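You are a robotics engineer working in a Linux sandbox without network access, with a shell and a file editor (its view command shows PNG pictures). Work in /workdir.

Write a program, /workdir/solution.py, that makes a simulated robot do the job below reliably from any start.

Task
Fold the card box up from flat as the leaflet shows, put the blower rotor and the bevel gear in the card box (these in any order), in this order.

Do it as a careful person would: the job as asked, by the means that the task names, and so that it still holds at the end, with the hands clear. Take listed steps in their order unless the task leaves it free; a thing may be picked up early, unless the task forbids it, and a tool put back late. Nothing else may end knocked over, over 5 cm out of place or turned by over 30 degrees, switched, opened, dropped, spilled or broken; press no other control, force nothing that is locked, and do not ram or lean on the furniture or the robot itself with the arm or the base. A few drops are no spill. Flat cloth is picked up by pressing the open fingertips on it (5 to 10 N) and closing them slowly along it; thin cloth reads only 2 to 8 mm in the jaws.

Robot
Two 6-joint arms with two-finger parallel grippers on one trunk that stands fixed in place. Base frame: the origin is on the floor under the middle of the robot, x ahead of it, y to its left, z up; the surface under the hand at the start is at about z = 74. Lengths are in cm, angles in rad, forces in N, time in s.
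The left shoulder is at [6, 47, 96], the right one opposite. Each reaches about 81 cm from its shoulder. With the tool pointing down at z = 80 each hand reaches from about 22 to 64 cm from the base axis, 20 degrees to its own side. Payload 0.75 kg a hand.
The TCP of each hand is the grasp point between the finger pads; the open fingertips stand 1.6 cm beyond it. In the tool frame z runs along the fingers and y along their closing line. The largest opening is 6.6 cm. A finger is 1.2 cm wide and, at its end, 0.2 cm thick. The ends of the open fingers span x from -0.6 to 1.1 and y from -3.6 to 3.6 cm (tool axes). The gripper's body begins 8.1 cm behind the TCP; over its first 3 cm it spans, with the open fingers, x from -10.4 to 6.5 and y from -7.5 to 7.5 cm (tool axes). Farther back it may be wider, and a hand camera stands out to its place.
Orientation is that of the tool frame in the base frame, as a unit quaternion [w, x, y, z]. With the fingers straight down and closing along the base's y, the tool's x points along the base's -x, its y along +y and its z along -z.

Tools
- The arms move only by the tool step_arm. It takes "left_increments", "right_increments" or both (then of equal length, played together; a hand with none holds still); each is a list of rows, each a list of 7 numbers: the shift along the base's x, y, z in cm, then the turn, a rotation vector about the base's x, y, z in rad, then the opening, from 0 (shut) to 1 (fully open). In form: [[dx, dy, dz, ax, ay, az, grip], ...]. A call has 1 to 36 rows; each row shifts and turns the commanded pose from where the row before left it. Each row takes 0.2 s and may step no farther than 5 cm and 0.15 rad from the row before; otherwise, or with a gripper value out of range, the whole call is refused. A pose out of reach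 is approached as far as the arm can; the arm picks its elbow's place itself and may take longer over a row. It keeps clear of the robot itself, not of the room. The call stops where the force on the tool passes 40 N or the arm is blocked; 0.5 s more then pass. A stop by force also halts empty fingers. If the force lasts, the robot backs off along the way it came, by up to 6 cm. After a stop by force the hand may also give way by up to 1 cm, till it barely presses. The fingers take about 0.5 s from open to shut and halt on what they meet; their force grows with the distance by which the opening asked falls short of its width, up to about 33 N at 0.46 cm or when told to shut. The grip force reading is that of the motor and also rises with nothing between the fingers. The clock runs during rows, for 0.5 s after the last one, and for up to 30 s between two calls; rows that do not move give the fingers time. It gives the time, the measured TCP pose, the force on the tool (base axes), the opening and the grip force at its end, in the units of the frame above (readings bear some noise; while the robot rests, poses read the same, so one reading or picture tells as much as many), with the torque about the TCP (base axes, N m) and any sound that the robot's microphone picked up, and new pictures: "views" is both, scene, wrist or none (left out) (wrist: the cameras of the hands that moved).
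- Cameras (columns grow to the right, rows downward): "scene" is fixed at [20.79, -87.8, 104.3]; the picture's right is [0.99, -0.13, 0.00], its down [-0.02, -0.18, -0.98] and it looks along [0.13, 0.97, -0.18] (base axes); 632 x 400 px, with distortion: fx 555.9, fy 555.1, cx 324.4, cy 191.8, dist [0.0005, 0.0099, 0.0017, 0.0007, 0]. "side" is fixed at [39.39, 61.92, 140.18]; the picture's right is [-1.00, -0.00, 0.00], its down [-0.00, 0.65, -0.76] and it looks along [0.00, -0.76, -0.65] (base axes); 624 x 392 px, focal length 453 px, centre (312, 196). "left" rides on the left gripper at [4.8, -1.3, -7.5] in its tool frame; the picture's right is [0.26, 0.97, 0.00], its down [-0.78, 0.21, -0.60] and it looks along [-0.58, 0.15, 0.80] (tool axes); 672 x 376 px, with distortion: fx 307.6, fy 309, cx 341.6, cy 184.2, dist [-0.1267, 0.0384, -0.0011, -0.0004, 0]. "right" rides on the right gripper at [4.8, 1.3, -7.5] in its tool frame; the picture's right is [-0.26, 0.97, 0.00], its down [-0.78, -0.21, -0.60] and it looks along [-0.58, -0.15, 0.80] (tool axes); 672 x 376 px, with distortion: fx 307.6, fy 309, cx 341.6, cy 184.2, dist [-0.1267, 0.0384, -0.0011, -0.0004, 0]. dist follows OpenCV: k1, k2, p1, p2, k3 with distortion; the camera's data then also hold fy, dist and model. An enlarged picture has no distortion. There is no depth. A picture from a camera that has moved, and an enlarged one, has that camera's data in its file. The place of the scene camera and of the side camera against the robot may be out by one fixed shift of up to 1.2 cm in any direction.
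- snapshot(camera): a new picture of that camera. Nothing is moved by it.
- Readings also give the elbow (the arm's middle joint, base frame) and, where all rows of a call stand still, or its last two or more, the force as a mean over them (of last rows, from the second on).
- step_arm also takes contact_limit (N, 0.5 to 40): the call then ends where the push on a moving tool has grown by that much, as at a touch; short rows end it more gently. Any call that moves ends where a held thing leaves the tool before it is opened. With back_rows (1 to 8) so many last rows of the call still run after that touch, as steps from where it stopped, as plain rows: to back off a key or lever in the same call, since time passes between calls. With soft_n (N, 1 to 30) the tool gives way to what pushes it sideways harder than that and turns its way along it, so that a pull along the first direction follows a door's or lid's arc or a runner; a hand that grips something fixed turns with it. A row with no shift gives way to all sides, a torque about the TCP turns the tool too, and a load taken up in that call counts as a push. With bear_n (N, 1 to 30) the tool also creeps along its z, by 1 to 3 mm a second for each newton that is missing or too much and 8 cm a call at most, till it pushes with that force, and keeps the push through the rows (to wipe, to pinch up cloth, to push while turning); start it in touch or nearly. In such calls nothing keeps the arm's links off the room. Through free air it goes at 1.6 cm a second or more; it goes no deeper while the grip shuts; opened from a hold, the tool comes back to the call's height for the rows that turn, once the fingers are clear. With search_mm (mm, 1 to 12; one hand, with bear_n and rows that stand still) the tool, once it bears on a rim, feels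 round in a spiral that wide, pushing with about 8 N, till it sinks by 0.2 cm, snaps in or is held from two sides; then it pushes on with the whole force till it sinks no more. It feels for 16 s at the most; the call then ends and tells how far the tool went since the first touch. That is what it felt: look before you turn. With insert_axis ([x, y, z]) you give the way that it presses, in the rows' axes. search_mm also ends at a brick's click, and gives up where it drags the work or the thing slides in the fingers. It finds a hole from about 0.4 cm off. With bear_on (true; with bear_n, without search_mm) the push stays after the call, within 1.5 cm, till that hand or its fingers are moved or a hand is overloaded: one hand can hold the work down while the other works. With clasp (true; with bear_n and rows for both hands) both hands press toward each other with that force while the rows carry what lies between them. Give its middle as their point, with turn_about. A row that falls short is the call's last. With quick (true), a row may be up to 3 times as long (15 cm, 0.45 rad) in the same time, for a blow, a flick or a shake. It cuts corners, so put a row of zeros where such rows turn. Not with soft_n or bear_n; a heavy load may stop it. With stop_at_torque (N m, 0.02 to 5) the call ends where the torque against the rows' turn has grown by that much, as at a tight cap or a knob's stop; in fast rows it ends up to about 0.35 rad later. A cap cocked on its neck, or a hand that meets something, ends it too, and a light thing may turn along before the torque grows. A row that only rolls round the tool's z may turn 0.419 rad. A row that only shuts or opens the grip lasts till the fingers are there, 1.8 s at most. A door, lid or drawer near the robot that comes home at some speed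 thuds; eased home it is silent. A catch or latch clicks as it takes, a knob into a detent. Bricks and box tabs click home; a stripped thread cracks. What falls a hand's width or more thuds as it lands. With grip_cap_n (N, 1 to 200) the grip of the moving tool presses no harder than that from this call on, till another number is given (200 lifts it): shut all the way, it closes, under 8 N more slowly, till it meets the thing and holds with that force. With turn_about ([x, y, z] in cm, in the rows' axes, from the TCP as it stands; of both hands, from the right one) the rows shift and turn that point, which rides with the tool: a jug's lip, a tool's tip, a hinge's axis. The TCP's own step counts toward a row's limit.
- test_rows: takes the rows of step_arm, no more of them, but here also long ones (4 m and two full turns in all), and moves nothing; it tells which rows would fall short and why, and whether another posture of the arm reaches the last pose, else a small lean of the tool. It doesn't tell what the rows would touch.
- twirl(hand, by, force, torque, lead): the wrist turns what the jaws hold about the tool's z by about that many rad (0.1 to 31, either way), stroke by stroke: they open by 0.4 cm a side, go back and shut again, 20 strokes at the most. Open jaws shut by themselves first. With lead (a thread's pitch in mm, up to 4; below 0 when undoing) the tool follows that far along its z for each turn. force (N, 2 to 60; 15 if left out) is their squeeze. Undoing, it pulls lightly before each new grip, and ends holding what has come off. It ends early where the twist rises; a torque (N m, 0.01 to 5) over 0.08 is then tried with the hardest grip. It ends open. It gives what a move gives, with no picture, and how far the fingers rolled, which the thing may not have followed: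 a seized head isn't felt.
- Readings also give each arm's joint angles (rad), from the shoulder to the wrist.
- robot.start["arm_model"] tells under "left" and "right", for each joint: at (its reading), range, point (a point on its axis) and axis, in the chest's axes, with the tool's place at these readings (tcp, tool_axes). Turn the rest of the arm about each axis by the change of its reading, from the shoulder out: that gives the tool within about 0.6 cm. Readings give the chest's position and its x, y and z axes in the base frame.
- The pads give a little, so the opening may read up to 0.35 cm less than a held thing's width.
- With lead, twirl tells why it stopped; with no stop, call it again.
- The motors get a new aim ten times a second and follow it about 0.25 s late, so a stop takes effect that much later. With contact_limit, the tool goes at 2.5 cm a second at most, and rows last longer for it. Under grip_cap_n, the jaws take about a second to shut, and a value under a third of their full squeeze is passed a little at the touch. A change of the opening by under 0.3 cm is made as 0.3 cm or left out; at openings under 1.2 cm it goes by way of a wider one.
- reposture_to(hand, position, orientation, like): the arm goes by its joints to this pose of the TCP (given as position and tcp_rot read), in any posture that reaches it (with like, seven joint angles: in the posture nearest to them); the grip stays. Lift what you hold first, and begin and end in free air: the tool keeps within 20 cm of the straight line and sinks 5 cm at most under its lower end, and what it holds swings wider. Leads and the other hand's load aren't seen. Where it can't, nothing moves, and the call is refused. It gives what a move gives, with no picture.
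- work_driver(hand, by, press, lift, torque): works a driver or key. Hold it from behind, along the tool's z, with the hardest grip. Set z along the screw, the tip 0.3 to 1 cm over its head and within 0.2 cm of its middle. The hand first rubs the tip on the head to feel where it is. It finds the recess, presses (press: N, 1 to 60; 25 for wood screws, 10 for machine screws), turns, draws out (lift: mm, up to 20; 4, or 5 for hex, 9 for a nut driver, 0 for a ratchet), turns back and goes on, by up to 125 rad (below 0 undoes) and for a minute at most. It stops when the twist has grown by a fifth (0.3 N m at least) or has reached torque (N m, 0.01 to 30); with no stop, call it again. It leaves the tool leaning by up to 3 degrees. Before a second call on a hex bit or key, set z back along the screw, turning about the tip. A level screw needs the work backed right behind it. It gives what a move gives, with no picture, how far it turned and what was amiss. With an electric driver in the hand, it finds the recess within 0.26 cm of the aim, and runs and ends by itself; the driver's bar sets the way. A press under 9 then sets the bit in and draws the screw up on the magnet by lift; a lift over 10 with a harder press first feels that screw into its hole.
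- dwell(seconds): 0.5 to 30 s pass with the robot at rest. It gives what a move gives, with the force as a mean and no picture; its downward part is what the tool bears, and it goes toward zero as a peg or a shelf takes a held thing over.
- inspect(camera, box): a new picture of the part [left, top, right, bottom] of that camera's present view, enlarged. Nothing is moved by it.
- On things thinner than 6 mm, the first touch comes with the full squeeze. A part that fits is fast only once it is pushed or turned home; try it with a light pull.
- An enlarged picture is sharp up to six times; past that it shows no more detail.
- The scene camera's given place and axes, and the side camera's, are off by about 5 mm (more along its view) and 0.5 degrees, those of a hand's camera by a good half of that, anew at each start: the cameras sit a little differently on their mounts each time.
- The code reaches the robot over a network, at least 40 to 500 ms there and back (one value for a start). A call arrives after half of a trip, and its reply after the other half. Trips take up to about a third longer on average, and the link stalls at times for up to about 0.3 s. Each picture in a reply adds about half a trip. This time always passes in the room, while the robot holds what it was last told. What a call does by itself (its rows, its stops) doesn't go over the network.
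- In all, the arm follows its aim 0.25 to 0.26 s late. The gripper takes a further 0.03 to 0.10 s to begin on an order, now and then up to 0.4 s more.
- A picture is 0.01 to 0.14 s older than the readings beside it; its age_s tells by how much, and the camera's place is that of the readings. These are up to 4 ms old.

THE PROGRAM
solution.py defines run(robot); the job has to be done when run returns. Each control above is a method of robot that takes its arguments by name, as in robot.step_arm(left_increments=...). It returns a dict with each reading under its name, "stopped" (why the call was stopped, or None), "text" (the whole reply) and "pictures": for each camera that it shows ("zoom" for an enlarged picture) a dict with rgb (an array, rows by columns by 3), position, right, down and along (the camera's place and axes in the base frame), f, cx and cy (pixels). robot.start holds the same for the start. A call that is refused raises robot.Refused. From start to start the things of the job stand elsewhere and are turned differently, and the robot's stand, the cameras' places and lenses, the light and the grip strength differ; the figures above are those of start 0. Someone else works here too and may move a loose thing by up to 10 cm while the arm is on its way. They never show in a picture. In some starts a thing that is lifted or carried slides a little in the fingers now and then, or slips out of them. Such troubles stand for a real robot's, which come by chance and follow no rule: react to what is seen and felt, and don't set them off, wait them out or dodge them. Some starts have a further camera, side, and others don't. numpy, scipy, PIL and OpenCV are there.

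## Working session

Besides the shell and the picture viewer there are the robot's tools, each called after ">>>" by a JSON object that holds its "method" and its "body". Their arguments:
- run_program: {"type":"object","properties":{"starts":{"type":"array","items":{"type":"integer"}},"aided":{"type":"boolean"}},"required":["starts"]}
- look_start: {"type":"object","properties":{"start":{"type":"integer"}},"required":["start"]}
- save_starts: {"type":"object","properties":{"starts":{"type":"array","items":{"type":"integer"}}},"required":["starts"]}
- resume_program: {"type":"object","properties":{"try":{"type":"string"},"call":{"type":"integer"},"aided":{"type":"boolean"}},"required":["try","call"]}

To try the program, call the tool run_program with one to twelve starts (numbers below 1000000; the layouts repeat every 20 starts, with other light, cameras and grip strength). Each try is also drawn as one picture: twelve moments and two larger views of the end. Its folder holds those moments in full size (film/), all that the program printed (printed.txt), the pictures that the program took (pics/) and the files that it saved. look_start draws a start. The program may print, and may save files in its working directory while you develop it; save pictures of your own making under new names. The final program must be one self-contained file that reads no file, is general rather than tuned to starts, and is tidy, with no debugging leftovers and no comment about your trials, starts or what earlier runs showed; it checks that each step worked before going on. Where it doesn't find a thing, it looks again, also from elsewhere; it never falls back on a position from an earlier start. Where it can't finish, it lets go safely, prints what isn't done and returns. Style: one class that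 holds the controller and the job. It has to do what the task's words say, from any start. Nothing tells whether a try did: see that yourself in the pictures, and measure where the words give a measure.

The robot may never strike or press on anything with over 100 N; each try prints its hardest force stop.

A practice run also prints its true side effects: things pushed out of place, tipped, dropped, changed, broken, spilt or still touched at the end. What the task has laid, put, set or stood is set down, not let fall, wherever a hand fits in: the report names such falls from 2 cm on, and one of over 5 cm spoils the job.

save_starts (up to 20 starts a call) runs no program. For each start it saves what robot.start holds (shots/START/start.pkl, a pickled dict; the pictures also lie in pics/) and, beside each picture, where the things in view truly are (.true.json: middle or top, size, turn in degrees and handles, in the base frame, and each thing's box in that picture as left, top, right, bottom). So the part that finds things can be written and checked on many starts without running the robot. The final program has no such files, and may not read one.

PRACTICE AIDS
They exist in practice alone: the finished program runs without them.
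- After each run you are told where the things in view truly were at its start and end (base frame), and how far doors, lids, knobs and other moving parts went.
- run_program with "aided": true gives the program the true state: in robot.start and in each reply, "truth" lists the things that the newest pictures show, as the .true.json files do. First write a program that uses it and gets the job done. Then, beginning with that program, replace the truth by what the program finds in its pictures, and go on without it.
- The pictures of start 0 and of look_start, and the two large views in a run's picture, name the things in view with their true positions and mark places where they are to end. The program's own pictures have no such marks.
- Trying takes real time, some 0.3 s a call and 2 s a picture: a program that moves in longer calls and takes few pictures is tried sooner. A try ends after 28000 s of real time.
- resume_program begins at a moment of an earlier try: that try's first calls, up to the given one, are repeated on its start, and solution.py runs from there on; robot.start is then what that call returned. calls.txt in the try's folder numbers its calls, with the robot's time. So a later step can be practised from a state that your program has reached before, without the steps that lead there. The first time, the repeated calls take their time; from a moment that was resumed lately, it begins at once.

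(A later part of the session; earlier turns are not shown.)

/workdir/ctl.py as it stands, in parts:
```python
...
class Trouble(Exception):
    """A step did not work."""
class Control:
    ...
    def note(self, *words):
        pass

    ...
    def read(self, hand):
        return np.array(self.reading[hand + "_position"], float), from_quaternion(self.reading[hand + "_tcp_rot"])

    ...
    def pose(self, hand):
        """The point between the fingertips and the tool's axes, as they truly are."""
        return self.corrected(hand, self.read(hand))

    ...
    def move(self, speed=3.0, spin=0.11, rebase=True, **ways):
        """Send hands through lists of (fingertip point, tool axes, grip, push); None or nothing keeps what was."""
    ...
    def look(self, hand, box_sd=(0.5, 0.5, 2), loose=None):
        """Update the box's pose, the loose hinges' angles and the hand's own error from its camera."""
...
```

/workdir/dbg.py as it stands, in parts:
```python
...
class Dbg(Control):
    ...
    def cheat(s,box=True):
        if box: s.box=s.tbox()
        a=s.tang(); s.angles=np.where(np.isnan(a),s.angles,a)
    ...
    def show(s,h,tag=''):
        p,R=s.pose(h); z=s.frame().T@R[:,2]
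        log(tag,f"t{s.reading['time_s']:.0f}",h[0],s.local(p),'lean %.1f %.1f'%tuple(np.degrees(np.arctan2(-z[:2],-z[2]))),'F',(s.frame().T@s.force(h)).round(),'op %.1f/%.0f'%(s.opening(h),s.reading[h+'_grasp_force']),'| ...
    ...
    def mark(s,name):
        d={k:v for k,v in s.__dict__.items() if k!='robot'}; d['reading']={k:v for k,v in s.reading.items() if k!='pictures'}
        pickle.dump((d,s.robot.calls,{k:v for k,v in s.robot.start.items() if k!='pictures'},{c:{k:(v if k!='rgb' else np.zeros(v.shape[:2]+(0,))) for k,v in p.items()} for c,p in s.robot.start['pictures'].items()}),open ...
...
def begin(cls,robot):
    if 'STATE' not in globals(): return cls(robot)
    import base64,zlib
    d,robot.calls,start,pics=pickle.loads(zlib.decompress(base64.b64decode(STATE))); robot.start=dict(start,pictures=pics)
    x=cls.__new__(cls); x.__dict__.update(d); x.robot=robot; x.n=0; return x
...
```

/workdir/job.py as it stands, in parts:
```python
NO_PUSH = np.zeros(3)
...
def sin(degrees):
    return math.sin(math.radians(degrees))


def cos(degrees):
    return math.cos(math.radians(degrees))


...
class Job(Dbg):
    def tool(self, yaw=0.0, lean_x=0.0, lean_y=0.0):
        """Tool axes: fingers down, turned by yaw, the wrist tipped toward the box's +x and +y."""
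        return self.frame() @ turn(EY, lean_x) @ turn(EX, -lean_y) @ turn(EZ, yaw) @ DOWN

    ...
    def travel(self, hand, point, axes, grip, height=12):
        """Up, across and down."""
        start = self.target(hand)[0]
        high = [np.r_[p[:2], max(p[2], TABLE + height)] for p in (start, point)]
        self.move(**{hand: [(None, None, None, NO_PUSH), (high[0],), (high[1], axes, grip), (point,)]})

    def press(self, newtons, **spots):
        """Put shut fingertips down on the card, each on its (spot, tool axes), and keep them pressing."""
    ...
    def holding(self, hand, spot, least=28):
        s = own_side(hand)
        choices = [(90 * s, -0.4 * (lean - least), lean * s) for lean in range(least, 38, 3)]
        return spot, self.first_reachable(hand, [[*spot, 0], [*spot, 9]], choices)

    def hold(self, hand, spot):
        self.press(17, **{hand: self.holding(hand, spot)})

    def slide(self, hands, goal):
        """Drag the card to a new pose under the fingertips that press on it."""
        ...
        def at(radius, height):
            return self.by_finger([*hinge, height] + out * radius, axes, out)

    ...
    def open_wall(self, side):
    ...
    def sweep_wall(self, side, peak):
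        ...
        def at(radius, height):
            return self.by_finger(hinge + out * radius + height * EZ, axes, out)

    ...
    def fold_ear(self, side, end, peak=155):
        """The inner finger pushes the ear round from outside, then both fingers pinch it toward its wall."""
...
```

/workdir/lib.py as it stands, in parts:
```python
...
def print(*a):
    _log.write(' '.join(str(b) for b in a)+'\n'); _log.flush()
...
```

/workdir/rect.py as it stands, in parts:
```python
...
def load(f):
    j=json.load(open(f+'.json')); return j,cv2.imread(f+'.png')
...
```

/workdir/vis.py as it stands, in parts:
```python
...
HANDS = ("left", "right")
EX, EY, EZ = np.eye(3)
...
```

```bash
cd /workdir && cat ctl.py && cat job.py
```

```text
DOWN = np.diag([-1.0, 1.0, -1.0])
JOINTS = [0, 1, 3, 4, 5, 6]
PLAY = np.array([4.5, 11.0, 8.5, 2.5, 2.5, 5.5]) * 1e-3
SAG = np.array([0, 0.62, 0, 0.5, 0.4, 0]) * 1e-3
GIVE = 1 / np.array([6500, 28000, 16000, 2500, 2500, 1300])
MOST_LEAD = np.array([1.1, 1.1, 1.1, 0.022, 0.022, 0.022])


class Trouble(Exception):
    """A step did not work."""


class Control:
    def __init__(self, robot):
        self.robot = robot
        self.reading = robot.start
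        self.aim, self.grip, self.offset, self.twist, self.camera, self.doubt = {}, {}, {}, {}, {}, {}
        self.push, self.sense, self.ahead = {}, {}, {}
        self.box, self.angles = np.zeros(3), np.zeros(13)
        for hand, side in zip(HANDS, (-1, 1)):
            self.aim[hand] = self.read(hand)
            self.grip[hand], self.push[hand], self.sense[hand] = 1.0, np.zeros(3), np.zeros(6)
            self.ahead[hand] = self.lead(hand, self.chain(hand, self.joints(hand))[2], DOWN)
            self.offset[hand], self.twist[hand], self.doubt[hand] = np.zeros(3), np.eye(3), (0.5, 4.0)
            view = View(robot.start["pictures"][hand])
            axes = self.read(hand)[1].T @ view.axes
            self.camera[hand] = find_mount(view, np.array([4.8, 1.3 * side, -7.5]), axes, self.opening(hand)), axes

    def note(self, *words):
        pass

    # ---- Where things are ----

    def read(self, hand):
        return np.array(self.reading[hand + "_position"], float), from_quaternion(self.reading[hand + "_tcp_rot"])

    def corrected(self, hand, pose):
        return pose[0] + pose[1] @ TIP + self.offset[hand], self.twist[hand] @ pose[1]

    def pose(self, hand):
        """The point between the fingertips and the tool's axes, as they truly are."""
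        return self.corrected(hand, self.read(hand))

    def target(self, hand):
        """The same for the pose that the hand was last sent to."""
        return self.corrected(hand, self.aim[hand])

    def opening(self, hand):
        return float(self.reading[hand + "_opening"])

    def force(self, hand):
        return np.array(self.reading[hand + "_ft_force"], float)

    def frame(self):
        return turn(EZ, self.box[2])

    def world(self, point):
        return self.frame() @ np.asarray(point, float) + [self.box[0], self.box[1], TABLE]

    def local(self, point):
        return self.frame().T @ (point - [self.box[0], self.box[1], TABLE])

    # ---- Moving ----

    def joints(self, hand):
        return np.array(self.reading[hand + "_joint angles"], float)[JOINTS]

    def chain(self, hand, joints):
        """The TCP, the tool's axes and the Jacobian at these joint angles."""
        model = self.robot.start["arm_model"][hand]
        rotation, shift = np.array(self.reading["chest axes"]).T, np.array(self.reading["chest position"], float)
        points, axes = [], []
        for k, angle in zip(JOINTS, joints):
            point, axis = np.array(model["point"][k]), unit(model["axis"][k])
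            points.append(rotation @ point + shift)
            axes.append(rotation @ axis)
            r = from_rotvec(axis * (angle - model["at"][k]))
            shift, rotation = shift + rotation @ (point - r @ point), rotation @ r
        position = rotation @ model["tcp"] + shift
        return position, rotation @ np.transpose(model["tool_axes"]), np.c_[np.cross(axes, position - points), axes].T

    def solve(self, hand, joints, position, axes, rounds=2):
        for _ in range(rounds):
            now, now_axes, jacobian = self.chain(hand, joints)
            weighted = jacobian * [[1], [1], [1], [20], [20], [20]]
            miss = np.r_[position - now, 20 * rotvec(axes @ now_axes.T)]
            joints = joints + np.clip(np.linalg.solve(weighted.T @ weighted + 0.5 * np.eye(6), weighted.T @ miss), -0.4, 0.4)
        return joints, jacobian

    def reaches(self, hand, point, axes, margin=0.04):
        """Whether the arm can take this pose with its joints inside their ranges and the elbow still bent."""
        axes = self.twist[hand].T @ axes
        position = point - self.offset[hand] - axes @ TIP
        joints, (start, start_axes) = self.joints(hand), self.read(hand)
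        swing = rotvec(axes @ start_axes.T)
        for t in np.linspace(0.2, 1, 5):
            joints, _ = self.solve(hand, joints, start + (position - start) * t, from_rotvec(swing * t) @ start_axes, 3)
        low, high = np.array(self.robot.start["arm_model"][hand]["range"])[JOINTS].T
        return (np.linalg.norm(self.chain(hand, joints)[0] - position) < 0.1
                and (joints > low + margin).all() and (joints < high - margin).all())

    def lead(self, hand, jacobian, axes):
        """How far the command must lie from a pose, given the joints' friction and sag and the wanted push."""
        load = jacobian.T @ np.r_[self.push[hand], np.cross(axes @ TIP, self.push[hand])]
        return jacobian @ (PLAY * self.sense[hand] + SAG * jacobian[2] + GIVE * load)

    def rows(self, hand, path):
        """Command rows that take a hand along a list of (TCP, tool axes, grip, push)."""
        position, axes = self.aim[hand]
        joints, _ = self.solve(hand, self.joints(hand), position, axes)
        rows = []
        for next_position, next_axes, self.grip[hand], self.push[hand] in path:
            before, (joints, jacobian) = joints, self.solve(hand, joints, next_position, next_axes)
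            self.sense[hand] = np.clip(self.sense[hand] + (joints - before) / 0.0015, -1, 1)
            lead = self.ahead[hand] + np.clip(self.lead(hand, jacobian, next_axes) - self.ahead[hand], -MOST_LEAD, MOST_LEAD)
            swing = from_rotvec(lead[3:]) @ next_axes @ axes.T @ from_rotvec(-self.ahead[hand][3:])
            shift = next_position - position + lead[:3] - self.ahead[hand][:3]
            rows.append([*map(float, shift), *map(float, rotvec(swing)), self.grip[hand]])
            position, axes, self.ahead[hand] = next_position, next_axes, lead
        self.aim[hand] = position, axes
        return rows

    def move(self, speed=3.0, spin=0.11, rebase=True, **ways):
        """Send hands through lists of (fingertip point, tool axes, grip, push); None or nothing keeps what was."""
        options = {k: ways.pop(k) for k in list(ways) if k not in HANDS}
        paths = {hand: [] for hand in ways}
        state = {hand: (*self.target(hand), self.grip[hand], self.push[hand]) for hand in ways}
        for leg in range(max(map(len, ways.values()))):
            goals = {hand: [old if new is None else new for old, new in itertools.zip_longest(state[hand], way[min(leg, len(way) - 1)])]
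                     for hand, way in ways.items()}
            swings = {hand: rotvec(goals[hand][1] @ state[hand][1].T) for hand in ways}
            count = max(math.ceil(max(np.linalg.norm(goals[hand][0] - state[hand][0]) / speed, np.linalg.norm(swings[hand]) / spin,
                                      np.linalg.norm(goals[hand][3] - state[hand][3]) / 6, 1)) for hand in ways)
            for hand, t in itertools.product(ways, np.arange(1, count + 1) / count):
                (point, axes, _, push), goal = state[hand], goals[hand]
                axes = self.twist[hand].T @ from_rotvec(swings[hand] * t) @ axes
                position = point + (goal[0] - point) * t - self.offset[hand] - axes @ TIP
                paths[hand].append((position, axes, float(np.clip(goal[2], 0, 1)), push + (goal[3] - push) * t))
            state = goals
        for first in range(0, max(map(len, paths.values())), 36):
            rows = {hand + "_increments": self.rows(hand, path[first:first + 36]) for hand, path in paths.items()}
            self.reading = self.robot.step_arm(**rows, **options)
            self.heard(self.reading)
            done = not self.reading["stopped"] and "out of reach" not in self.reading["text"]
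            if not done:
                break
        if not done:
            for hand in ways:
                self.push[hand] = np.zeros(3)
                self.ahead[hand] = self.lead(hand, self.chain(hand, self.joints(hand))[2], DOWN)
        if rebase or not done:
            for hand in ways:
                self.aim[hand] = self.read(hand)
        return done

    def heard(self, reply):
        pass

    def go(self, hand, point=None, axes=None, grip=None, push=None, **options):
        return self.move(**{hand: [(point, axes, grip, push)]}, **options)

    def nudge(self, hand, shift, **options):
        return self.go(hand, self.target(hand)[0] + shift, **options)

    def settle(self, hand, point, axes, tolerance=0.15, tries=3):
        """Go to a pose in free air, and correct what is left."""
        for _ in range(tries):
            now, now_axes = self.pose(hand)
            if np.linalg.norm(point - now) < tolerance and np.linalg.norm(rotvec(axes @ now_axes.T)) < 0.01:
                return
            self.go(hand, point, axes)

    # ---- Looking ----

    def hand_view(self, hand, picture=None):
        view = View(picture or self.robot.snapshot(camera=hand)["pictures"][hand])
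        point, axes = self.pose(hand)
        view.mount(hand, point - axes @ TIP, axes, *self.camera[hand], self.opening(hand))
        return view

    def look(self, hand, box_sd=(0.5, 0.5, 2), loose=None):
        """Update the box's pose, the loose hinges' angles and the hand's own error from its camera."""
        view = self.hand_view(hand)
        point, axes = view.pivot.copy(), view.axes.copy()
        angle_sd = np.zeros(13)
        for hinge, sd in (loose or {}).items():
            angle_sd[hinge] = sd
        self.before_fit(view, box_sd, angle_sd)
        self.box, self.angles, spread, share, count = fit_box(
            [view], self.box, self.angles, box_sd, angle_sd, [self.doubt[hand]], (40, 30, 20, 14, 10, 6, 4, 3))
        self.offset[hand] = self.offset[hand] + view.pivot - point
        self.twist[hand] = view.axes @ axes.T @ self.twist[hand]
        self.doubt[hand] = (0.3, 1.0)
        self.after_fit(view, share, count)
        return share, count


NO_PUSH = np.zeros(3)
WALL_LENGTH = 6.25
WALL_SPRING = 0.85


def sin(degrees):
    return math.sin(math.radians(degrees))


def cos(degrees):
    return math.cos(math.radians(degrees))


def rest_after(peak):
    """The angle to which a crease springs back from this fold."""
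    return 0.55 * (peak - 10)


def other(hand):
    return HANDS[hand == "left"]


def own_side(hand):
    return 1 if hand == "left" else -1


class Job(Dbg):
    def tool(self, yaw=0.0, lean_x=0.0, lean_y=0.0):
        """Tool axes: fingers down, turned by yaw, the wrist tipped toward the box's +x and +y."""
        return self.frame() @ turn(EY, lean_x) @ turn(EX, -lean_y) @ turn(EZ, yaw) @ DOWN

    def by_finger(self, point, axes, side, opening=OPEN):
        """Where the hand must be for the lowest corner of its finger on this side to be at a point of the box's frame."""
        across = axes[:, 1] * np.sign(axes[:, 1] @ self.frame() @ side)
        return self.world(point) + 0.5 * abs(axes[2, 0]) * EZ - across * opening / 2

    def first_reachable(self, hand, points, choices):
        """The first of these (yaw, lean_x, lean_y) at which the hand reaches all these points."""
        for choice in choices:
            if all(self.reaches(hand, self.world(point), self.tool(*choice)) for point in points):
                break
        self.note('axes', hand, choice)
        return self.tool(*choice)

    def travel(self, hand, point, axes, grip, height=12):
        """Up, across and down."""
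        start = self.target(hand)[0]
        high = [np.r_[p[:2], max(p[2], TABLE + height)] for p in (start, point)]
        self.move(**{hand: [(None, None, None, NO_PUSH), (high[0],), (high[1], axes, grip), (point,)]})

    def press(self, newtons, **spots):
        """Put shut fingertips down on the card, each on its (spot, tool axes), and keep them pressing."""
        for hand, (spot, axes) in spots.items():
            self.travel(hand, self.by_finger([*spot, 1.3], axes, EX, 0), axes, 0)
        self.move(rebase=False, **{hand: [(self.target(hand)[0] - 0.9 * EZ,), (None, None, None, -newtons * EZ)] for hand in spots})
        for _ in range(3):
            off = {hand: (self.pose(hand)[0] - self.target(hand)[0]) * EZ for hand in spots}
            if max(abs(d[2]) for d in off.values()) < 0.15:
                break
            self.move(rebase=False, **{hand: [(self.target(hand)[0] + off[hand],)] for hand in spots})
        for hand in spots:
            self.show(hand, 'press')

    def holding(self, hand, spot, least=28):
        s = own_side(hand)
        choices = [(90 * s, -0.4 * (lean - least), lean * s) for lean in range(least, 38, 3)]
        return spot, self.first_reachable(hand, [[*spot, 0], [*spot, 9]], choices)

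    def hold(self, hand, spot):
        self.press(17, **{hand: self.holding(hand, spot)})

    def slide(self, hands, goal):
        """Drag the card to a new pose under the fingertips that press on it."""
        spots = {hand: self.local(self.pose(hand)[0]) for hand in hands}
        downs = {hand: self.push[hand] * EZ for hand in hands}
        for _ in range(3):
            start, ways = self.box.copy(), {hand: [] for hand in hands}
            if np.linalg.norm((goal - start) * [1, 1, 0.25]) < 0.6:
                break
            for t in np.linspace(0, 1, 5):
                self.box = start + (goal - start) * t
                for hand in hands:
                    ways[hand].append(self.world(spots[hand]) * [1, 1, 0] + self.target(hand)[0] * EZ)
            self.move(speed=1.2, rebase=False, **{
                hand: [(b, None, None, downs[hand] - 0.38 * downs[hand][2] * unit(b - a)) for a, b in zip(way, way[1:])]
                + [(), (None, None, None, downs[hand])] for hand, way in ways.items()})
            now = [self.pose(hand)[0] for hand in hands]
            if len(hands) == 2:
                line, was = now[0] - now[1], spots[hands[0]] - spots[hands[1]]
                self.box[2] = math.degrees(math.atan2(was[0] * line[1] - was[1] * line[0], was[:2] @ line[:2]))
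            self.box[:2] += np.mean([p - self.world(spots[hand]) for p, hand in zip(now, hands)], 0)[:2]
            self.move(rebase=False, **{hand: [(p * [1, 1, 0] + self.target(hand)[0] * EZ,)] for p, hand in zip(now, hands)})
            for hand in hands:
                self.show(hand, 'slid %s' % self.box)

    def scoop(self, hand, hinge, out, length, axes, top, loose):
        """Catch a flat panel's edge with one finger's tip and turn it up, so that it springs back to a gap over the table."""
        def at(radius, height):
            return self.by_finger([*hinge, height] + out * radius, axes, out)

        self.travel(hand, at(length + 0.5, 3.5), axes, 1, 5)
        self.look(hand, (0.7, 0.7, 2), loose)
        inward, holder = -self.frame() @ out, other(hand)
        down = self.push[holder] * EZ
        self.settle(hand, at(length + 0.45, 0.6), axes)
        self.move(rebase=False, **{hand: [(at(length + 0.45, 0), axes), (None, None, None, -9 * EZ)]})
        self.move(rebase=False, **{hand: [(at(length, 0), None, None, 10 * inward - 9 * EZ), ()],
                                   holder: [(None, None, None, down - 3 * inward)]})
        self.show(hand, 'edge')
        arc = [(a, 6.5) for a in (0, 3, 7, *range(12, top + 1, 6))]
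        self.move(rebase=False, **{hand: [(at(length * cos(a), length * sin(a)), None, None, n * (inward * cos(a) - EZ * sin(a) / 2)) for a, n in arc],
                                   holder: [(None, None, None, down - 0.6 * n * inward) for _, n in arc]})
        self.show(hand, 'up')
        self.move(rebase=False, **{hand: [(at(length + 1, length * sin(top)), None, None, NO_PUSH), (at(length + 1.5, 6),)],
                                   holder: [(None, None, None, down)]})
        self.aim[hand] = self.read(hand)

    def wall_tool(self, side, points, lean_y):
        return self.first_reachable("left", points, [(yaw, 14 * side, lean) for lean in (lean_y, lean_y + 10) for yaw in (90, 80, 70, 60)])

    def open_wall(self, side):
        index, out = wall(side), side * EX
        for _ in range(5):
            axes = self.wall_tool(side, [[10.2 * side, -6.5, 1], [11 * side, -6.5, 7]], 6)
            self.scoop("left", (6.65 * side, -6.5), out, WALL_LENGTH, axes, 36, {index: 2})
            self.angles[index] = 8
            self.look("left", (0.7, 0.7, 3), {index: 8})
            self.show("left", 'scooped')
            if self.angles[index] > 9:
                return
        raise Trouble("a long wall would not come up")

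    def sweep_wall(self, side, peak):
        index, out, hinge = wall(side), side * EX, np.array([6.65 * side, -2, HALF_CARD])
        axes = self.wall_tool(side, [[10.5 * side, -2, 1], [3 * side, -2, 6], [-1.5 * side, -2, 2]], 12)
        down = self.push["right"] * EZ

        def at(radius, height):
            return self.by_finger(hinge + out * radius + height * EZ, axes, out)

        def carrying(a, gap=-0.25):
            if a > 75:
                return at(4.9 * cos(a) + 0.15 * sin(a), 4.9 * sin(a) - 0.15 * cos(a))
            below = min(1.35, WALL_LENGTH * sin(a) - 0.15)
            return at(WALL_LENGTH * cos(a) - below * 0.25 + gap, WALL_LENGTH * sin(a) - below)

        def bend(angles, rests):
            pushes = [WALL_SPRING * max(a - rest, 0) / (4.9 if a > 75 else WALL_LENGTH) * (EZ * cos(a) - self.frame() @ out * sin(a))
                      for a, rest in zip(angles, rests)]
            self.move(speed=1.2, rebase=False, left=[(carrying(a), None, None, push) for a, push in zip(angles, pushes)],
                      right=[(None, None, None, down - 0.7 * push * [1, 1, 0]) for push in pushes])
            self.show("left", angles[-1]); log('     miss',self.frame().T@(self.pose("left")[0]-self.target("left")[0]),self.frame().T@(self.pose("right")[0]-self.target("right")[0]))

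        self.travel("left", carrying(self.angles[index], 1.2) + 4 * EZ, axes, 1, 7)
        self.look("left", (0.7, 0.7, 2), {index: 3})
        start = self.angles[index]
        self.settle("left", carrying(start, 0.8), axes)
        for part in np.array_split(np.linspace(start, peak, 18), 6):
            bend(part, np.maximum(rest_after(part), start))
        self.zoom('scene', self.world([0, 0, 3]), 14)
        bend(np.linspace(peak, 78, 7), [rest_after(peak)] * 7)
        self.move(left=[(carrying(65, 0.8), None, None, NO_PUSH), (at(3.5, 9),)])
        self.angles[index] = rest_after(peak)
        self.look("left", (0.7, 0.7, 3), {index: 10})
        self.show("left", 'swept')

    def fold_ear(self, side, end, peak=155):
        """The inner finger pushes the ear round from outside, then both fingers pinch it toward its wall."""
        hand, index, inner = HANDS[end < 0], ear(side, end), -side * EX
        axes = self.first_reachable(hand, [[9.5 * side, 13.5 * end, 2.5], [6 * side, 7 * end, 2.5]],
                                    [(yaw * end, 0, lean * end) for lean in (15, 22, 29, 36) for yaw in (90, 80)])

        def at(x, y, z=2.6, opening=OPEN):
            return self.by_finger([x * side, y * end, z], axes, inner, opening)

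        self.travel(hand, at(9.5, 13.5, 8, 0), axes, 0.0, 9)
        self.look(hand, (0.7, 0.7, 2), {wall(side): 4, index: 6})
        self.move(speed=1.5, **{hand: [(at(9.5, 14, 2.6, 0),), (at(6.5, 14.7, 2.6, 0),), (at(4.0, 14.0, 2.6, 0),), (at(2.6, 12.5, 2.6, 0),)]})
        self.show(hand, 'ear60')
        self.move(speed=1.0, **{hand: [(at(2.4, 12.3), None, 1), (at(2.2, 10.5),), (at(2.4, 8),)]})
        self.show(hand, 'ear120')
        gap = 3.1 * math.tan(math.radians(180 - peak)) + 0.35
        self.move(speed=0.8, **{hand: [(at(6.8 - g, 8, 2.6, g), None, g / OPEN) for g in np.linspace(4.4, gap, 4)] + [()]})
        self.show(hand, 'pinched'); self.hz(hand)
        self.move(speed=1.2, **{hand: [(at(2.0, 8.5), None, 1), (at(2.0, 11),), (at(2.2, 13),), (at(2.2, 13, 9),)]})
        self.angles[index] = 0.55 * (peak - 10)
        self.look(hand, (0.7, 0.7, 3), {wall(side): 5, index: 10})
        self.show(hand, 'ear')
```

```bash
cd /workdir && cat dbg.py mk.sh last.sh e16.py e17.py off.py lay.py
```

```text
import pickle, traceback
np.set_printoptions(precision=2,suppress=True,linewidth=200)
_log=open('log.txt','w')
def log(*a):
    _log.write(' '.join(('%.2f'%b if isinstance(b,float) else str(b)) for b in a)+'\n'); _log.flush()
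NAMES=['card box','front wall','back wall','right front ear','left front ear','right back ear','left back ear','right outer wall','right wall top','right inner wall','left outer wall','left wall top','left inner wall']
SHORT='b F B rf lf rb lb Ro Rt Ri Lo Lt Li'.split()
def overlay(view,box,angles,radius=3):
    im=np.clip(255*(view.rgb[:,:,::-1]/255.)**.7,0,255).astype(np.uint8).copy()
    panel,points,normal,err,found=match_edges(view,place_panels(box,angles),radius)
    for p,e,f in zip(view.project(points),err,found):
        cv2.circle(im,tuple(np.int32(p*8)),8,(0,200,0) if f and abs(e)<1.5 else (0,255,255) if f else (0,0,255),-1,cv2.LINE_AA,3)
    return im
class Dbg(Control):
    def __init__(s,robot):
        s.T={}; s.n=0; s.heard(robot.start); Control.__init__(s,robot)
    def heard(s,r):
        for t in r.get('truth') or []: s.T[t['name'].replace('card box ','')]=t
        odd=[l for l in r['text'].split('\n') if l and not l.startswith(('time_s','left_','right_','chest','left joints','right joints','stops so far')) and 'it has an f' not in l]
        if odd and r is not getattr(getattr(s,'robot',None),'start',r): log('  #',odd)
    def note(s,*w): log(*w)
    def tbox(s): b=s.T['card box']; return np.array([*b['centre'][:2],b['yaw']+90])
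    def tang(s): return np.array([0]+[s.T[n]['now'] if n in s.T else np.nan for n in NAMES[1:]])
    def cheat(s,box=True):
        if box: s.box=s.tbox()
        a=s.tang(); s.angles=np.where(np.isnan(a),s.angles,a)
    def ang(s):
        if not s.T: return ''
        return ' '.join(f'{n}{a:.0f}' for n,a in zip(SHORT,s.tang()) if abs(a)>=.5)+f" box{s.tbox()} t{s.T['card box']['tilt']}"
    def show(s,h,tag=''):
        p,R=s.pose(h); z=s.frame().T@R[:,2]
        log(tag,f"t{s.reading['time_s']:.0f}",h[0],s.local(p),'lean %.1f %.1f'%tuple(np.degrees(np.arctan2(-z[:2],-z[2]))),'F',(s.frame().T@s.force(h)).round(),'op %.1f/%.0f'%(s.opening(h),s.reading[h+'_grasp_force']),'|',s.ang())
    def before_fit(s,view,box_sd,angle_sd):
        s.n+=1
        pickle.dump(dict(K=view.K,eye=view.eye,axes=view.axes,pivot=view.pivot,hand=view.hand,rgb=view.rgb.astype(np.uint8),valid=view.valid,box=s.box,angles=s.angles,box_sd=box_sd,angle_sd=angle_sd,truth=(s.tbox(),s.tang()) if s.T else None),open(f'look{s.n:03d}.pkl','wb'))
    def after_fit(s,view,share,count):
        h=view.hand
        log(f' look{s.n}',h[0],'%.2f'%share,count,'box',s.box,'d',s.offset[h],'w',np.degrees(rotvec(s.twist[h])).round(1),' '.join(f'{n}{a:.0f}' for n,a in zip(SHORT,s.angles) if abs(a)>=.5))
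        cv2.imwrite(f'fit{s.n:03d}.jpg',overlay(view,s.box,s.angles))
    def zoom(s,cam,p,r=12):
        c=s.robot.start['pictures'].get(cam) or CAMS[cam]
        d=np.array(p)-c['position']; z=d@c['along']; u=c['cx']+c['f']*(d@c['right'])/z; v=c['cy']+c['f']*(d@c['down'])/z
        H,W=c['rgb'].shape[:2]; h=min(c['f']*r/z,H/2-1); w=h*W/H; u=np.clip(u,w,W-w); v=np.clip(v,h,H-h)
        q=s.robot.inspect(camera=cam,box=[int(u-w),int(v-h),int(u+w),int(v+h)]); s.heard(q); s.n+=1
        cv2.imwrite(f'fit{s.n:03d}.jpg',np.clip(255*(q['pictures']['zoom']['rgb'][:,:,::-1]/255.)**.7,0,255).astype(np.uint8))
    def hz(s,h,box=(150,60,560,290)):
        q=s.robot.inspect(camera=h,box=list(box)); s.heard(q); s.n+=1
        cv2.imwrite(f'fit{s.n:03d}.jpg',np.clip(255*(q['pictures']['zoom']['rgb'][:,:,::-1]/255.)**.6,0,255).astype(np.uint8))
    def mark(s,name):
        d={k:v for k,v in s.__dict__.items() if k!='robot'}; d['reading']={k:v for k,v in s.reading.items() if k!='pictures'}
        pickle.dump((d,s.robot.calls,{k:v for k,v in s.robot.start.items() if k!='pictures'},{c:{k:(v if k!='rgb' else np.zeros(v.shape[:2]+(0,))) for k,v in p.items()} for c,p in s.robot.start['pictures'].items()}),open(f'state_{name}.pkl','wb')); log('MARK',name,'call',s.robot.calls)
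class Counted:
    def __init__(s,robot): s.r=robot; s.calls=0; s.start=robot.start; s.Refused=robot.Refused
    def __getattr__(s,n):
        def f(**k): s.calls+=1; return getattr(s.r,n)(**k)
        return f
def begin(cls,robot):
    if 'STATE' not in globals(): return cls(robot)
    import base64,zlib
    d,robot.calls,start,pics=pickle.loads(zlib.decompress(base64.b64decode(STATE))); robot.start=dict(start,pictures=pics)
    x=cls.__new__(cls); x.__dict__.update(d); x.robot=robot; x.n=0; return x
def run(robot):
    try: run_(Counted(robot))
    except Exception: log(traceback.format_exc()[-700:])
#!/bin/bash
cd /workdir; cat vis.py ctl.py dbg.py $@ > solution.py
if [ -n "$R" ]; then python3 - >> solution.py <<P
import base64,zlib,glob,sys,pickle
n,name="$R".split(':'); f=glob.glob(f'runs/{int(n):03d}_*/state_{name}.pkl')[0]; b=open(f,'rb').read()
print("\nSTATE=%r"%base64.b64encode(zlib.compress(b))); print(f.split('/')[1],'call',pickle.loads(b)[1],file=sys.stderr)
P
fi
python3 -m py_compile solution.py; date
#!/bin/bash
# last.sh [cols] [scale] [picture numbers...]
cd /workdir; date; d=${D:-$(ls -d runs/* | tail -1)}; echo $d; cat $d/log.txt | cut -c1-220 | tail -${N:-90}
python3 - $d $@ <<'P'
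import sys,glob,cv2,numpy as np
from draw import sheet
d=sys.argv[1]; n=int(sys.argv[2]) if len(sys.argv)>2 else 2; sc=float(sys.argv[3]) if len(sys.argv)>3 else 1
fs=sorted(glob.glob(d+'/fit*.jpg'))
if len(sys.argv)>4: fs=[f for f in fs if int(f[-7:-4]) in map(int,sys.argv[4:])]
ims=[cv2.putText(cv2.imread(f),f[-7:-4],(3,20),0,.7,(255,255,0),2) for f in fs[-12:]]
sheet(ims or [np.zeros((9,9,3),np.uint8)],n,scale=sc)
P
def run_(robot):
    x=begin(Job,robot); x.cheat(); W=x.world
    x.press(10,left=x.holding('left',(0,8),10),right=x.holding('right',(0,-14)))
    x.slide(HANDS,np.array([32,17,0.]))
    x.travel('left',W([5,2,12]),x.tool(90,0,10),1); x.look('left',(1.5,1.5,4))
    x.hold('right',(-1.2,-9.2))
    x.open_wall(1); x.mark('a')
    x.sweep_wall(1,165); x.mark('b')
    x.slide(['right'],x.box+[39.5-x.box[0],0,0])
    x.travel('left',W([-6,0,12]),x.tool(80,0,10),1); x.look('left',(1.5,1.5,4))
    x.hold('right',(1.2,-9.2))
    x.open_wall(-1); x.mark('c')
    x.sweep_wall(-1,165); x.mark('d')
    x.fold_ear(1,1); x.fold_ear(-1,1); x.mark('e')
def run_(robot):
    self=x=begin(Job,robot); x.cheat(); W=x.world; hand='left'
    x.travel('left',W([-6,0,12]),x.tool(80,0,10),1); x.look('left',(1.5,1.5,4))
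    x.hold('right',(1.2,-9.2))
    for side,mode in ((-1,'fine'),(-1,'one'),(-1,'one'),(1,'fine'),(1,'one'),(1,'one')):
        out=side*EX; hinge=(6.65*side,-6.5); length=6.25
        axes = self.wall_tool(side, [[10.2 * side, -6.5, 1], [11 * side, -6.5, 7]], 6)
        def at(radius, height): return self.by_finger([*hinge, height] + out * radius, axes, out)
        def S(t): 
            d=x.frame().T@(x.pose(hand)[0]-at(0,0)); log(t,'r %.2f z %.2f'%(d@out,d[2]),(x.frame().T@x.force(hand)).round(),x.force('right').round(),'wall %.1f'%x.tang()[wall(side)],x.tbox())
        self.travel(hand, at(length + 0.5, 3.5), axes, 1, 5)
        self.look(hand, (0.7, 0.7, 2))
        inward, holder = -self.frame() @ out, other(hand); down = self.push[holder] * EZ
        self.settle(hand, at(length + 0.45, 0.6), axes)
        self.move(rebase=False, **{hand: [(at(length + 0.45, 0), axes), (None, None, None, -7 * EZ)]}); S('down')
        z0=(x.pose(hand)[0]-at(0,0))[2]
        way=[(at(length,z0),None,None,6*inward-n*EZ) for n in (7,7,5.5,4,2.5,1,0)]+[(at(length*cos(a),z0+length*sin(a)),None,None,6*inward) for a in (1,2,3.5,5,8,11)]
        if mode=='fine':
            for w in way: x.move(rebase=False,left=[w],right=[(None,None,None,down-3*inward)]); S('')
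        else: x.move(rebase=False,left=way,right=[(None,None,None,down-3*inward)]); S('one')
        self.move(rebase=False, **{hand: [(at(length + .3, 1), None, None, NO_PUSH), (at(length + 1.5, 3),)], holder: [(None, None, None, down)]})
        self.aim[hand] = self.read(hand)
import pickle,numpy as np,os
src=open('vis.py').read()+open('ctl.py').read()+open('dbg.py').read().replace("open('log.txt','w')","__import__('sys').stdout")+open('job.py').read()
exec(src)
class Fake:
    def __init__(s,i): s.start=pickle.load(open(f'shots/{i}/start.pkl','rb'))
def job(i=10): return Job(Fake(i))
import json,glob,numpy as np,cv2,math
def things(i):
    T={}
    for f in sorted(glob.glob(f'shots/{i}/pics/*.true.json')):
        for t in json.load(open(f))['things']: T.setdefault(t['name'],t)
    return T
def rect(t):
    a=math.radians(t['yaw']); R=np.array([[math.cos(a),-math.sin(a)],[math.sin(a),math.cos(a)]])
    s=np.array(t['size'][:2])/2
    return np.array([[1,1],[1,-1],[-1,-1],[-1,1]])*s@R.T+t['centre'][:2]
Q=[(24.2,6.4),(16.5,6.4),(16.5,12.7),(10.5,13.05)]
OUT=Q+[(-u,v) for u,v in Q[::-1]]; OUT=np.array(OUT+[(u,-v) for u,v in OUT[::-1]])
def blank(x,y,yaw):
    a=math.radians(yaw); R=np.array([[math.cos(a),-math.sin(a)],[math.sin(a),math.cos(a)]]); return OUT@R.T+[x,y]
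S=3
def px(P): return np.int32(np.c_[(60-P[:,1])*S,(75-P[:,0])*S])
if __name__=='__main__':
  ims=[]
  for i in range(20):
    T=things(i); im=np.full((70*S,112*S,3),255,np.uint8); ob=np.zeros(im.shape[:2],np.uint8)
    b=T['card box']; cv2.fillPoly(im,[px(blank(*b['centre'][:2],b['yaw']))],(100,160,210))
    for n,t in T.items():
        if 'size' in t and 'centre' in t and 'card box' not in n and 'leaflet' not in n:
            cv2.polylines(im,[px(rect(t))],True,(0,0,0)); cv2.fillPoly(ob,[px(rect(t))],1)
    cv2.line(im,(0,(75-17)*S),(999,(75-17)*S),(0,0,255)); cv2.line(im,(60*S,0),(60*S,999),(200,200,200))
    for r in(59,69): cv2.circle(im,(107*S,69*S),r*S,(0,180,0))
    cv2.circle(im,(13*S,69*S),59*S,(255,0,0))
    ob=cv2.dilate(ob,np.ones((5,5)))
    res=[]
    for x,yaw in((33,-90),(36,-90),(39,-90),(36,-110),(36,-70)):
        for y in range(35,-10,-1):
            m=np.zeros_like(ob); cv2.fillPoly(m,[px(blank(x,y,yaw))],1)
            if (m&ob).any(): break
        res.append(y+1)
    print(i,b['centre'][:2],b['yaw'],'tray',T.get('order tray',T['bevel gear'])['centre'][:2],'order tray' in T,res,[n for n in T if 'card box' not in n and n not in('order tray','bevel gear','blower rotor','folded teal t-shirt')])
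    cv2.putText(im,str(i),(3,14),0,.5,(0,0,0)); cv2.rectangle(im,(0,0),im.shape[1::-1],(0,0,0),1); ims.append(im)
  cv2.imwrite('v/a.png',np.vstack([np.hstack(ims[i:i+4]) for i in range(0,20,4)]))
```

View /workdir/start0/pics/000_side.png

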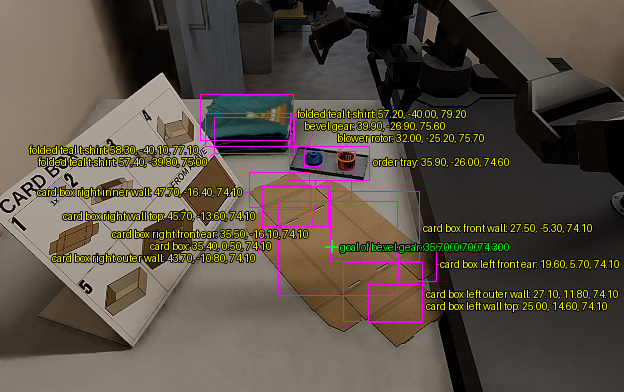

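```bash
cd /workdir && cat shots/10/pics/000_scene.true.json | python3 -c "
import json,sys
d=json.load(sys.stdin)
for t in d['things']: print(t)
" | cut -c1-420; ls shots/*/pics/000_side.png | wc -l; ls runs | tail -5; ls runs/040*/
```

```text
{'name': 'card box', 'centre': [35.0, 14.2, 74.1], 'size': [21.6, 13.3, 0.3], 'yaw': -90.0, 'tilt': 0, 'foot_top_z': [74.0, 74.3], 'box': [226, 217, 371, 298]}
{'name': 'blower rotor', 'centre': [31.6, -16.5, 75.7], 'size': [4.4, 4.4, 2.6], 'yaw': -112.0, 'tilt': 0, 'foot_top_z': [74.4, 77.0], 'box': [416, 326, 454, 366]}
{'name': 'card box inside', 'top': [35.4, 14.2, 74.3], 'size': [17.2, 10.6], 'yaw': -90.0}
{'name': 'bevel gear', 'centre': [39.0, -19.6, 75.6], 'size': [4.1, 4.1, 2.4], 'yaw': -112.0, 'tilt': 0, 'foot_top_z': [74.4, 76.8], 'box': [470, 319, 506, 350]}
{'name': 'card box left back ear', 'centre': [44.8, 27.6, 74.1], 'handles': [[44.4, 30.1, 74.1]], 'moves': 'turns', 'axis': [1.0, 0.0, 0.0], 'pivot': [44.9, 24.7, 74.1], 'now': 0.0, 'shut_open': [90.0, 0.0], 'box': [269, 199, 311, 217]}
{'name': 'card box left outer wall', 'centre': [35.1, 28.2, 74.1], 'moves': 'turns', 'axis': [1.0, 0.0, 0.0], 'pivot': [35.1, 25.0, 74.1], 'now': 0.0, 'shut_open': [90.0, 0.0], 'box': [206, 205, 285, 243]}
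{'name': 'card box left wall top', 'centre': [35.1, 31.7, 74.1], 'moves': 'turns', 'axis': [1.0, 0.0, 0.0], 'pivot': [35.1, 31.3, 74.1], 'now': 0.0, 'shut_open': [90.0, 0.0], 'box': [206, 205, 263, 228]}
{'name': 'card box back wall', 'centre': [44.9, 14.2, 74.1], 'moves': 'turns', 'axis': [0.0, -1.0, 0.0], 'pivot': [41.7, 14.2, 74.1], 'now': 0.0, 'shut_open': [90.0, 0.0], 'box': [287, 207, 396, 262]}
{'name': 'card box left inner wall', 'centre': [35.1, 35.1, 74.1], 'handles': [[35.1, 37.4, 74.1]], 'moves': 'turns', 'axis': [1.0, 0.0, 0.0], 'pivot': [35.1, 32.0, 74.1], 'now': 0.0, 'shut_open': [90.0, 0.0], 'box': [190, 196, 262, 227]}
{'name': 'card box right inner wall', 'centre': [35.0, -6.7, 74.1], 'handles': [[35.0, -9.1, 74.1]], 'moves': 'turns', 'axis': [-1.0, 0.0, 0.0], 'pivot': [35.0, -3.6, 74.1], 'now': 0.0, 'shut_open': [90.0, 0.0], 'box': [345, 282, 436, 340]}
{'name': 'order tray', 'centre': [35.3, -18.0, 74.6], 'size': [9.0, 18.0, 1.2], 'yaw': -112.0, 'tilt': 0, 'foot_top_z': [74.0, 75.2], 'box': [383, 306, 542, 391]}
{'name': 'card box right wall top', 'centre': [35.0, -3.3, 74.1], 'moves': 'turns', 'axis': [-1.0, 0.0, 0.0], 'pivot': [35.0, -2.9, 74.1], 'now': 0.0, 'shut_open': [90.0, 0.0], 'box': [342, 280, 403, 319]}
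{'name': 'card box right outer wall', 'centre': [35.0, 0.2, 74.1], 'moves': 'turns', 'axis': [-1.0, 0.0, 0.0], 'pivot': [35.0, 3.4, 74.1], 'now': 0.0, 'shut_open': [90.0, 0.0], 'box': [310, 263, 403, 318]}
{'name': 'card box left front ear', 'centre': [25.4, 27.7, 74.1], 'handles': [[25.8, 30.1, 74.1]], 'moves': 'turns', 'axis': [1.0, 0.0, 0.0], 'pivot': [25.2, 24.7, 74.1], 'now': 0.0, 'shut_open': [90.0, 0.0], 'box': [194, 231, 225, 249]}
{'name': 'card box right front ear', 'centre': [25.3, 0.7, 74.1], 'handles': [[25.7, -1.7, 74.1]], 'moves': 'turns', 'axis': [-1.0, 0.0, 0.0], 'pivot': [25.2, 3.7, 74.1], 'now': 0.0, 'shut_open': [90.0, 0.0], 'box': [294, 297, 335, 325]}
{'name': 'card box right back ear', 'centre': [44.7, 0.7, 74.1], 'handles': [[44.3, -1.8, 74.1]], 'moves': 'turns', 'axis': [-1.0, 0.0, 0.0], 'pivot': [44.9, 3.7, 74.1], 'now': 0.0, 'shut_open': [90.0, 0.0], 'box': [372, 249, 418, 277]}
20
036_start10
037_start10
038_start10
039_start10
040_start6
calls.txt
film
film.png
fit001.jpg
fit002.jpg
fit003.jpg
fit004.jpg
fit005.jpg
fit006.jpg
fit007.jpg
log.txt
look001.pkl
look002.pkl
look003.pkl
look004.pkl
look005.pkl
look006.pkl
look007.pkl
pics
printed.txt
solution.py
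```

```bash
cd /workdir && python3 - <<'P'
import re
s=open('job.py').read()
a=s.index("        self.move(rebase=False, **{hand: [(at(length + 0.45, 0), axes), (None, None, None, -9 * EZ)]})")
b=s.index("        self.aim[hand] = self.read(hand)\n\n    def wall_tool")
s=s[:a]+'''        self.move(rebase=False, **{hand: [(at(length + 0.45, 0), axes), (None, None, None, -7 * EZ)]})
        floor = (self.pose(hand)[0] - at(0, 0))[2]
        way = [(at(length, floor), None, None, 6 * inward - n * EZ) for n in (7, 7, 5.5, 4, 2.5, 1, 0)]
        way += [(at(length * cos(a), floor + length * sin(a)), None, None, 6 * inward) for a in (1.5, 4, 8, *range(13, top + 1, 6))]
        self.move(rebase=False, **{hand: way, holder: [(None, None, None, down - 3 * inward)]})
        self.show(hand, 'up')
        self.move(rebase=False, **{hand: [(at(length + 1, length * sin(top)), None, None, NO_PUSH), (at(length + 1.5, 6),)],
                                   holder: [(None, None, None, down)]})
'''+s[b:]
s=s.replace("WALL_SPRING = 0.85","WALL_SPRING = 0.35").replace("axes, 36, {index: 2})","axes, 43, {index: 2})")
s=s.replace('''                break
        self.note('axes', hand, choice)
        return self.tool(*choice)''','''                self.note('axes', hand, choice)
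                return self.tool(*choice)
        raise Trouble("the card lies out of reach")''')
open('job.py','w').write(s)
P
cat > e18.py <<'P'
def run_(robot):
    x=begin(Job,robot); x.cheat(); W=x.world
    x.press(10,left=x.holding('left',(0,8),10),right=x.holding('right',(0,-14)))
    x.slide(HANDS,np.array([32,17,0.]))
    x.travel('left',W([5,2,12]),x.tool(90,0,10),1); x.look('left',(1.5,1.5,4))
    x.hold('right',(-1.2,-9.2))
    x.open_wall(1); x.mark('a')
    x.sweep_wall(1,142); x.mark('b')
    x.press(10,left=x.holding('left',(0,8),10))
    x.slide(HANDS,np.array([39.5,17,0.]))
    x.travel('left',W([-6,0,12]),x.tool(80,0,10),1); x.look('left',(1.5,1.5,4))
    x.hold('right',(1.2,-9.2))
    x.open_wall(-1); x.mark('c')
    x.sweep_wall(-1,142); x.mark('d')
    x.press(10,left=x.holding('left',(0,8),10))
    x.slide(HANDS,np.array([35,17,0.]))
    x.travel('left',W([0,12,14]),x.tool(90,0,15),1); x.look('left',(1.5,1.5,4)); x.mark('e')
    x.fold_ear(1,1); x.fold_ear(-1,1); x.mark('f')
P
./mk.sh job.py e18.py
```

```text
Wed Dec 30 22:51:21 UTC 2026
```

>>> {"method": "run_program", "body": {"starts": [10], "aided": true}}

```text
start 10: the program ran to its end; ended at 151 s after 95 calls; force stops 0; side effects: om box is still touched; picture: runs/041_start10/film.png
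truly, at the start (base frame, cm): card box middle [35.0, 14.2, 74.1], turned -90.0 degrees; blower rotor middle [31.6, -16.5, 75.7], turned -112.0 degrees; card box inside top [35.4, 14.2, 74.3], turned -90.0 degrees; bevel gear middle [39.0, -19.6, 75.6], turned -112.0 degrees; card box left back ear middle [44.8, 27.6, 74.1], turned to 0.0 degrees (shut 90.0, open 0.0); card box left outer wall middle [35.1, 28.2, 74.1], turned to 0.0 degrees (shut 90.0, open 0.0); card box left wall top middle [35.1, 31.7, 74.1], turned to 0.0 degrees (shut 90.0, open 0.0); card box back wall middle [44.9, 14.2, 74.1], turned to 0.0 degrees (shut 90.0, open 0.0); card box left inner wall middle [35.1, 35.1, 74.1], turned to 0.0 degrees (shut 90.0, open 0.0); card box right inner wall middle [35.0, -6.7, 74.1], turned to 0.0 degrees (shut 90.0, open 0.0); order tray middle [35.3, -18.0, 74.6], turned -112.0 degrees; card box right wall top middle [35.0, -3.3, 74.1], turned to 0.0 degrees (shut 90.0, open 0.0); card box right outer wall middle [35.0, 0.2, 74.1], turned to 0.0 degrees (shut 90.0, open 0.0); card box left front ear middle [25.4, 27.7, 74.1], turned to 0.0 degrees (shut 90.0, open 0.0); card box right front ear middle [25.3, 0.7, 74.1], turned to 0.0 degrees (shut 90.0, open 0.0); card box right back ear middle [44.7, 0.7, 74.1], turned to 0.0 degrees (shut 90.0, open 0.0)
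truly, at the end (base frame, cm): card box middle [39.8, 16.7, 74.1], turned -86.0 degrees; blower rotor middle [31.6, -16.5, 75.7], turned -112.0 degrees; card box inside top [40.2, 16.7, 74.3], turned -86.0 degrees; bevel gear middle [39.0, -19.6, 75.6], turned -112.0 degrees; card box right outer wall middle [40.8, 2.7, 74.2], turned to 0.5 degrees (shut 90.0, open 0.0); card box right wall top middle [41.0, -0.8, 74.2], turned to 0.2 degrees (shut 90.0, open 0.0); card box right back ear middle [48.4, 3.8, 77.0], turned to -0.9 degrees (shut 90.0, open 0.0); card box right inner wall middle [41.3, -4.2, 74.3], turned to 0.0 degrees (shut 90.0, open 0.0); card box front wall middle [30.0, 16.0, 74.2], turned to 0.0 degrees (shut 90.0, open 0.0); card box right front ear middle [31.1, 2.5, 74.2], turned to 0.1 degrees (shut 90.0, open 0.0); card box back wall middle [47.5, 17.2, 77.1], turned to 70.4 degrees (shut 90.0, open 0.0); card box left front ear middle [29.2, 29.4, 74.2], turned to -0.0 degrees (shut 90.0, open 0.0); card box left outer wall middle [38.8, 30.6, 74.2], turned to 0.0 degrees (shut 90.0, open 0.0); order tray middle [35.3, -18.0, 74.6], turned -112.0 degrees; card box left back ear middle [46.5, 30.7, 77.0], turned to -0.9 degrees (shut 90.0, open 0.0); box leaflet middle [68.8, 3.9, 87.3], turned -97.0 degrees
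truly, parts that move: card box left back ear turns from 90 (shut) to 0 (open) degrees: 0 at the start, -3.9 to 0 on the way, -0.9 at the end; card box left outer wall turns from 90 (shut) to 0 (open) degrees: 0 at the start, 0 to 0.2 on the way, 0 at the end; card box left wall top turns from 90 (shut) to 0 (open) degrees: 0 at the start, -0.1 to 0 on the way, -0.1 at the end; card box back wall turns from 90 (shut) to 0 (open) degrees: 0 at the start, 0 to 137 on the way, 70.4 at the end; card box left inner wall turns from 90 (shut) to 0 (open) degrees: 0 at the start, 0 to 0 on the way, -0 at the end; card box right inner wall turns from 90 (shut) to 0 (open) degrees: 0 at the start, 0 to 0 on the way, 0 at the end; card box right wall top turns from 90 (shut) to 0 (open) degrees: 0 at the start, 0 to 0.2 on the way, 0.2 at the end; card box right outer wall turns from 90 (shut) to 0 (open) degrees: 0 at the start, 0 to 0.7 on the way, 0.5 at the end
```

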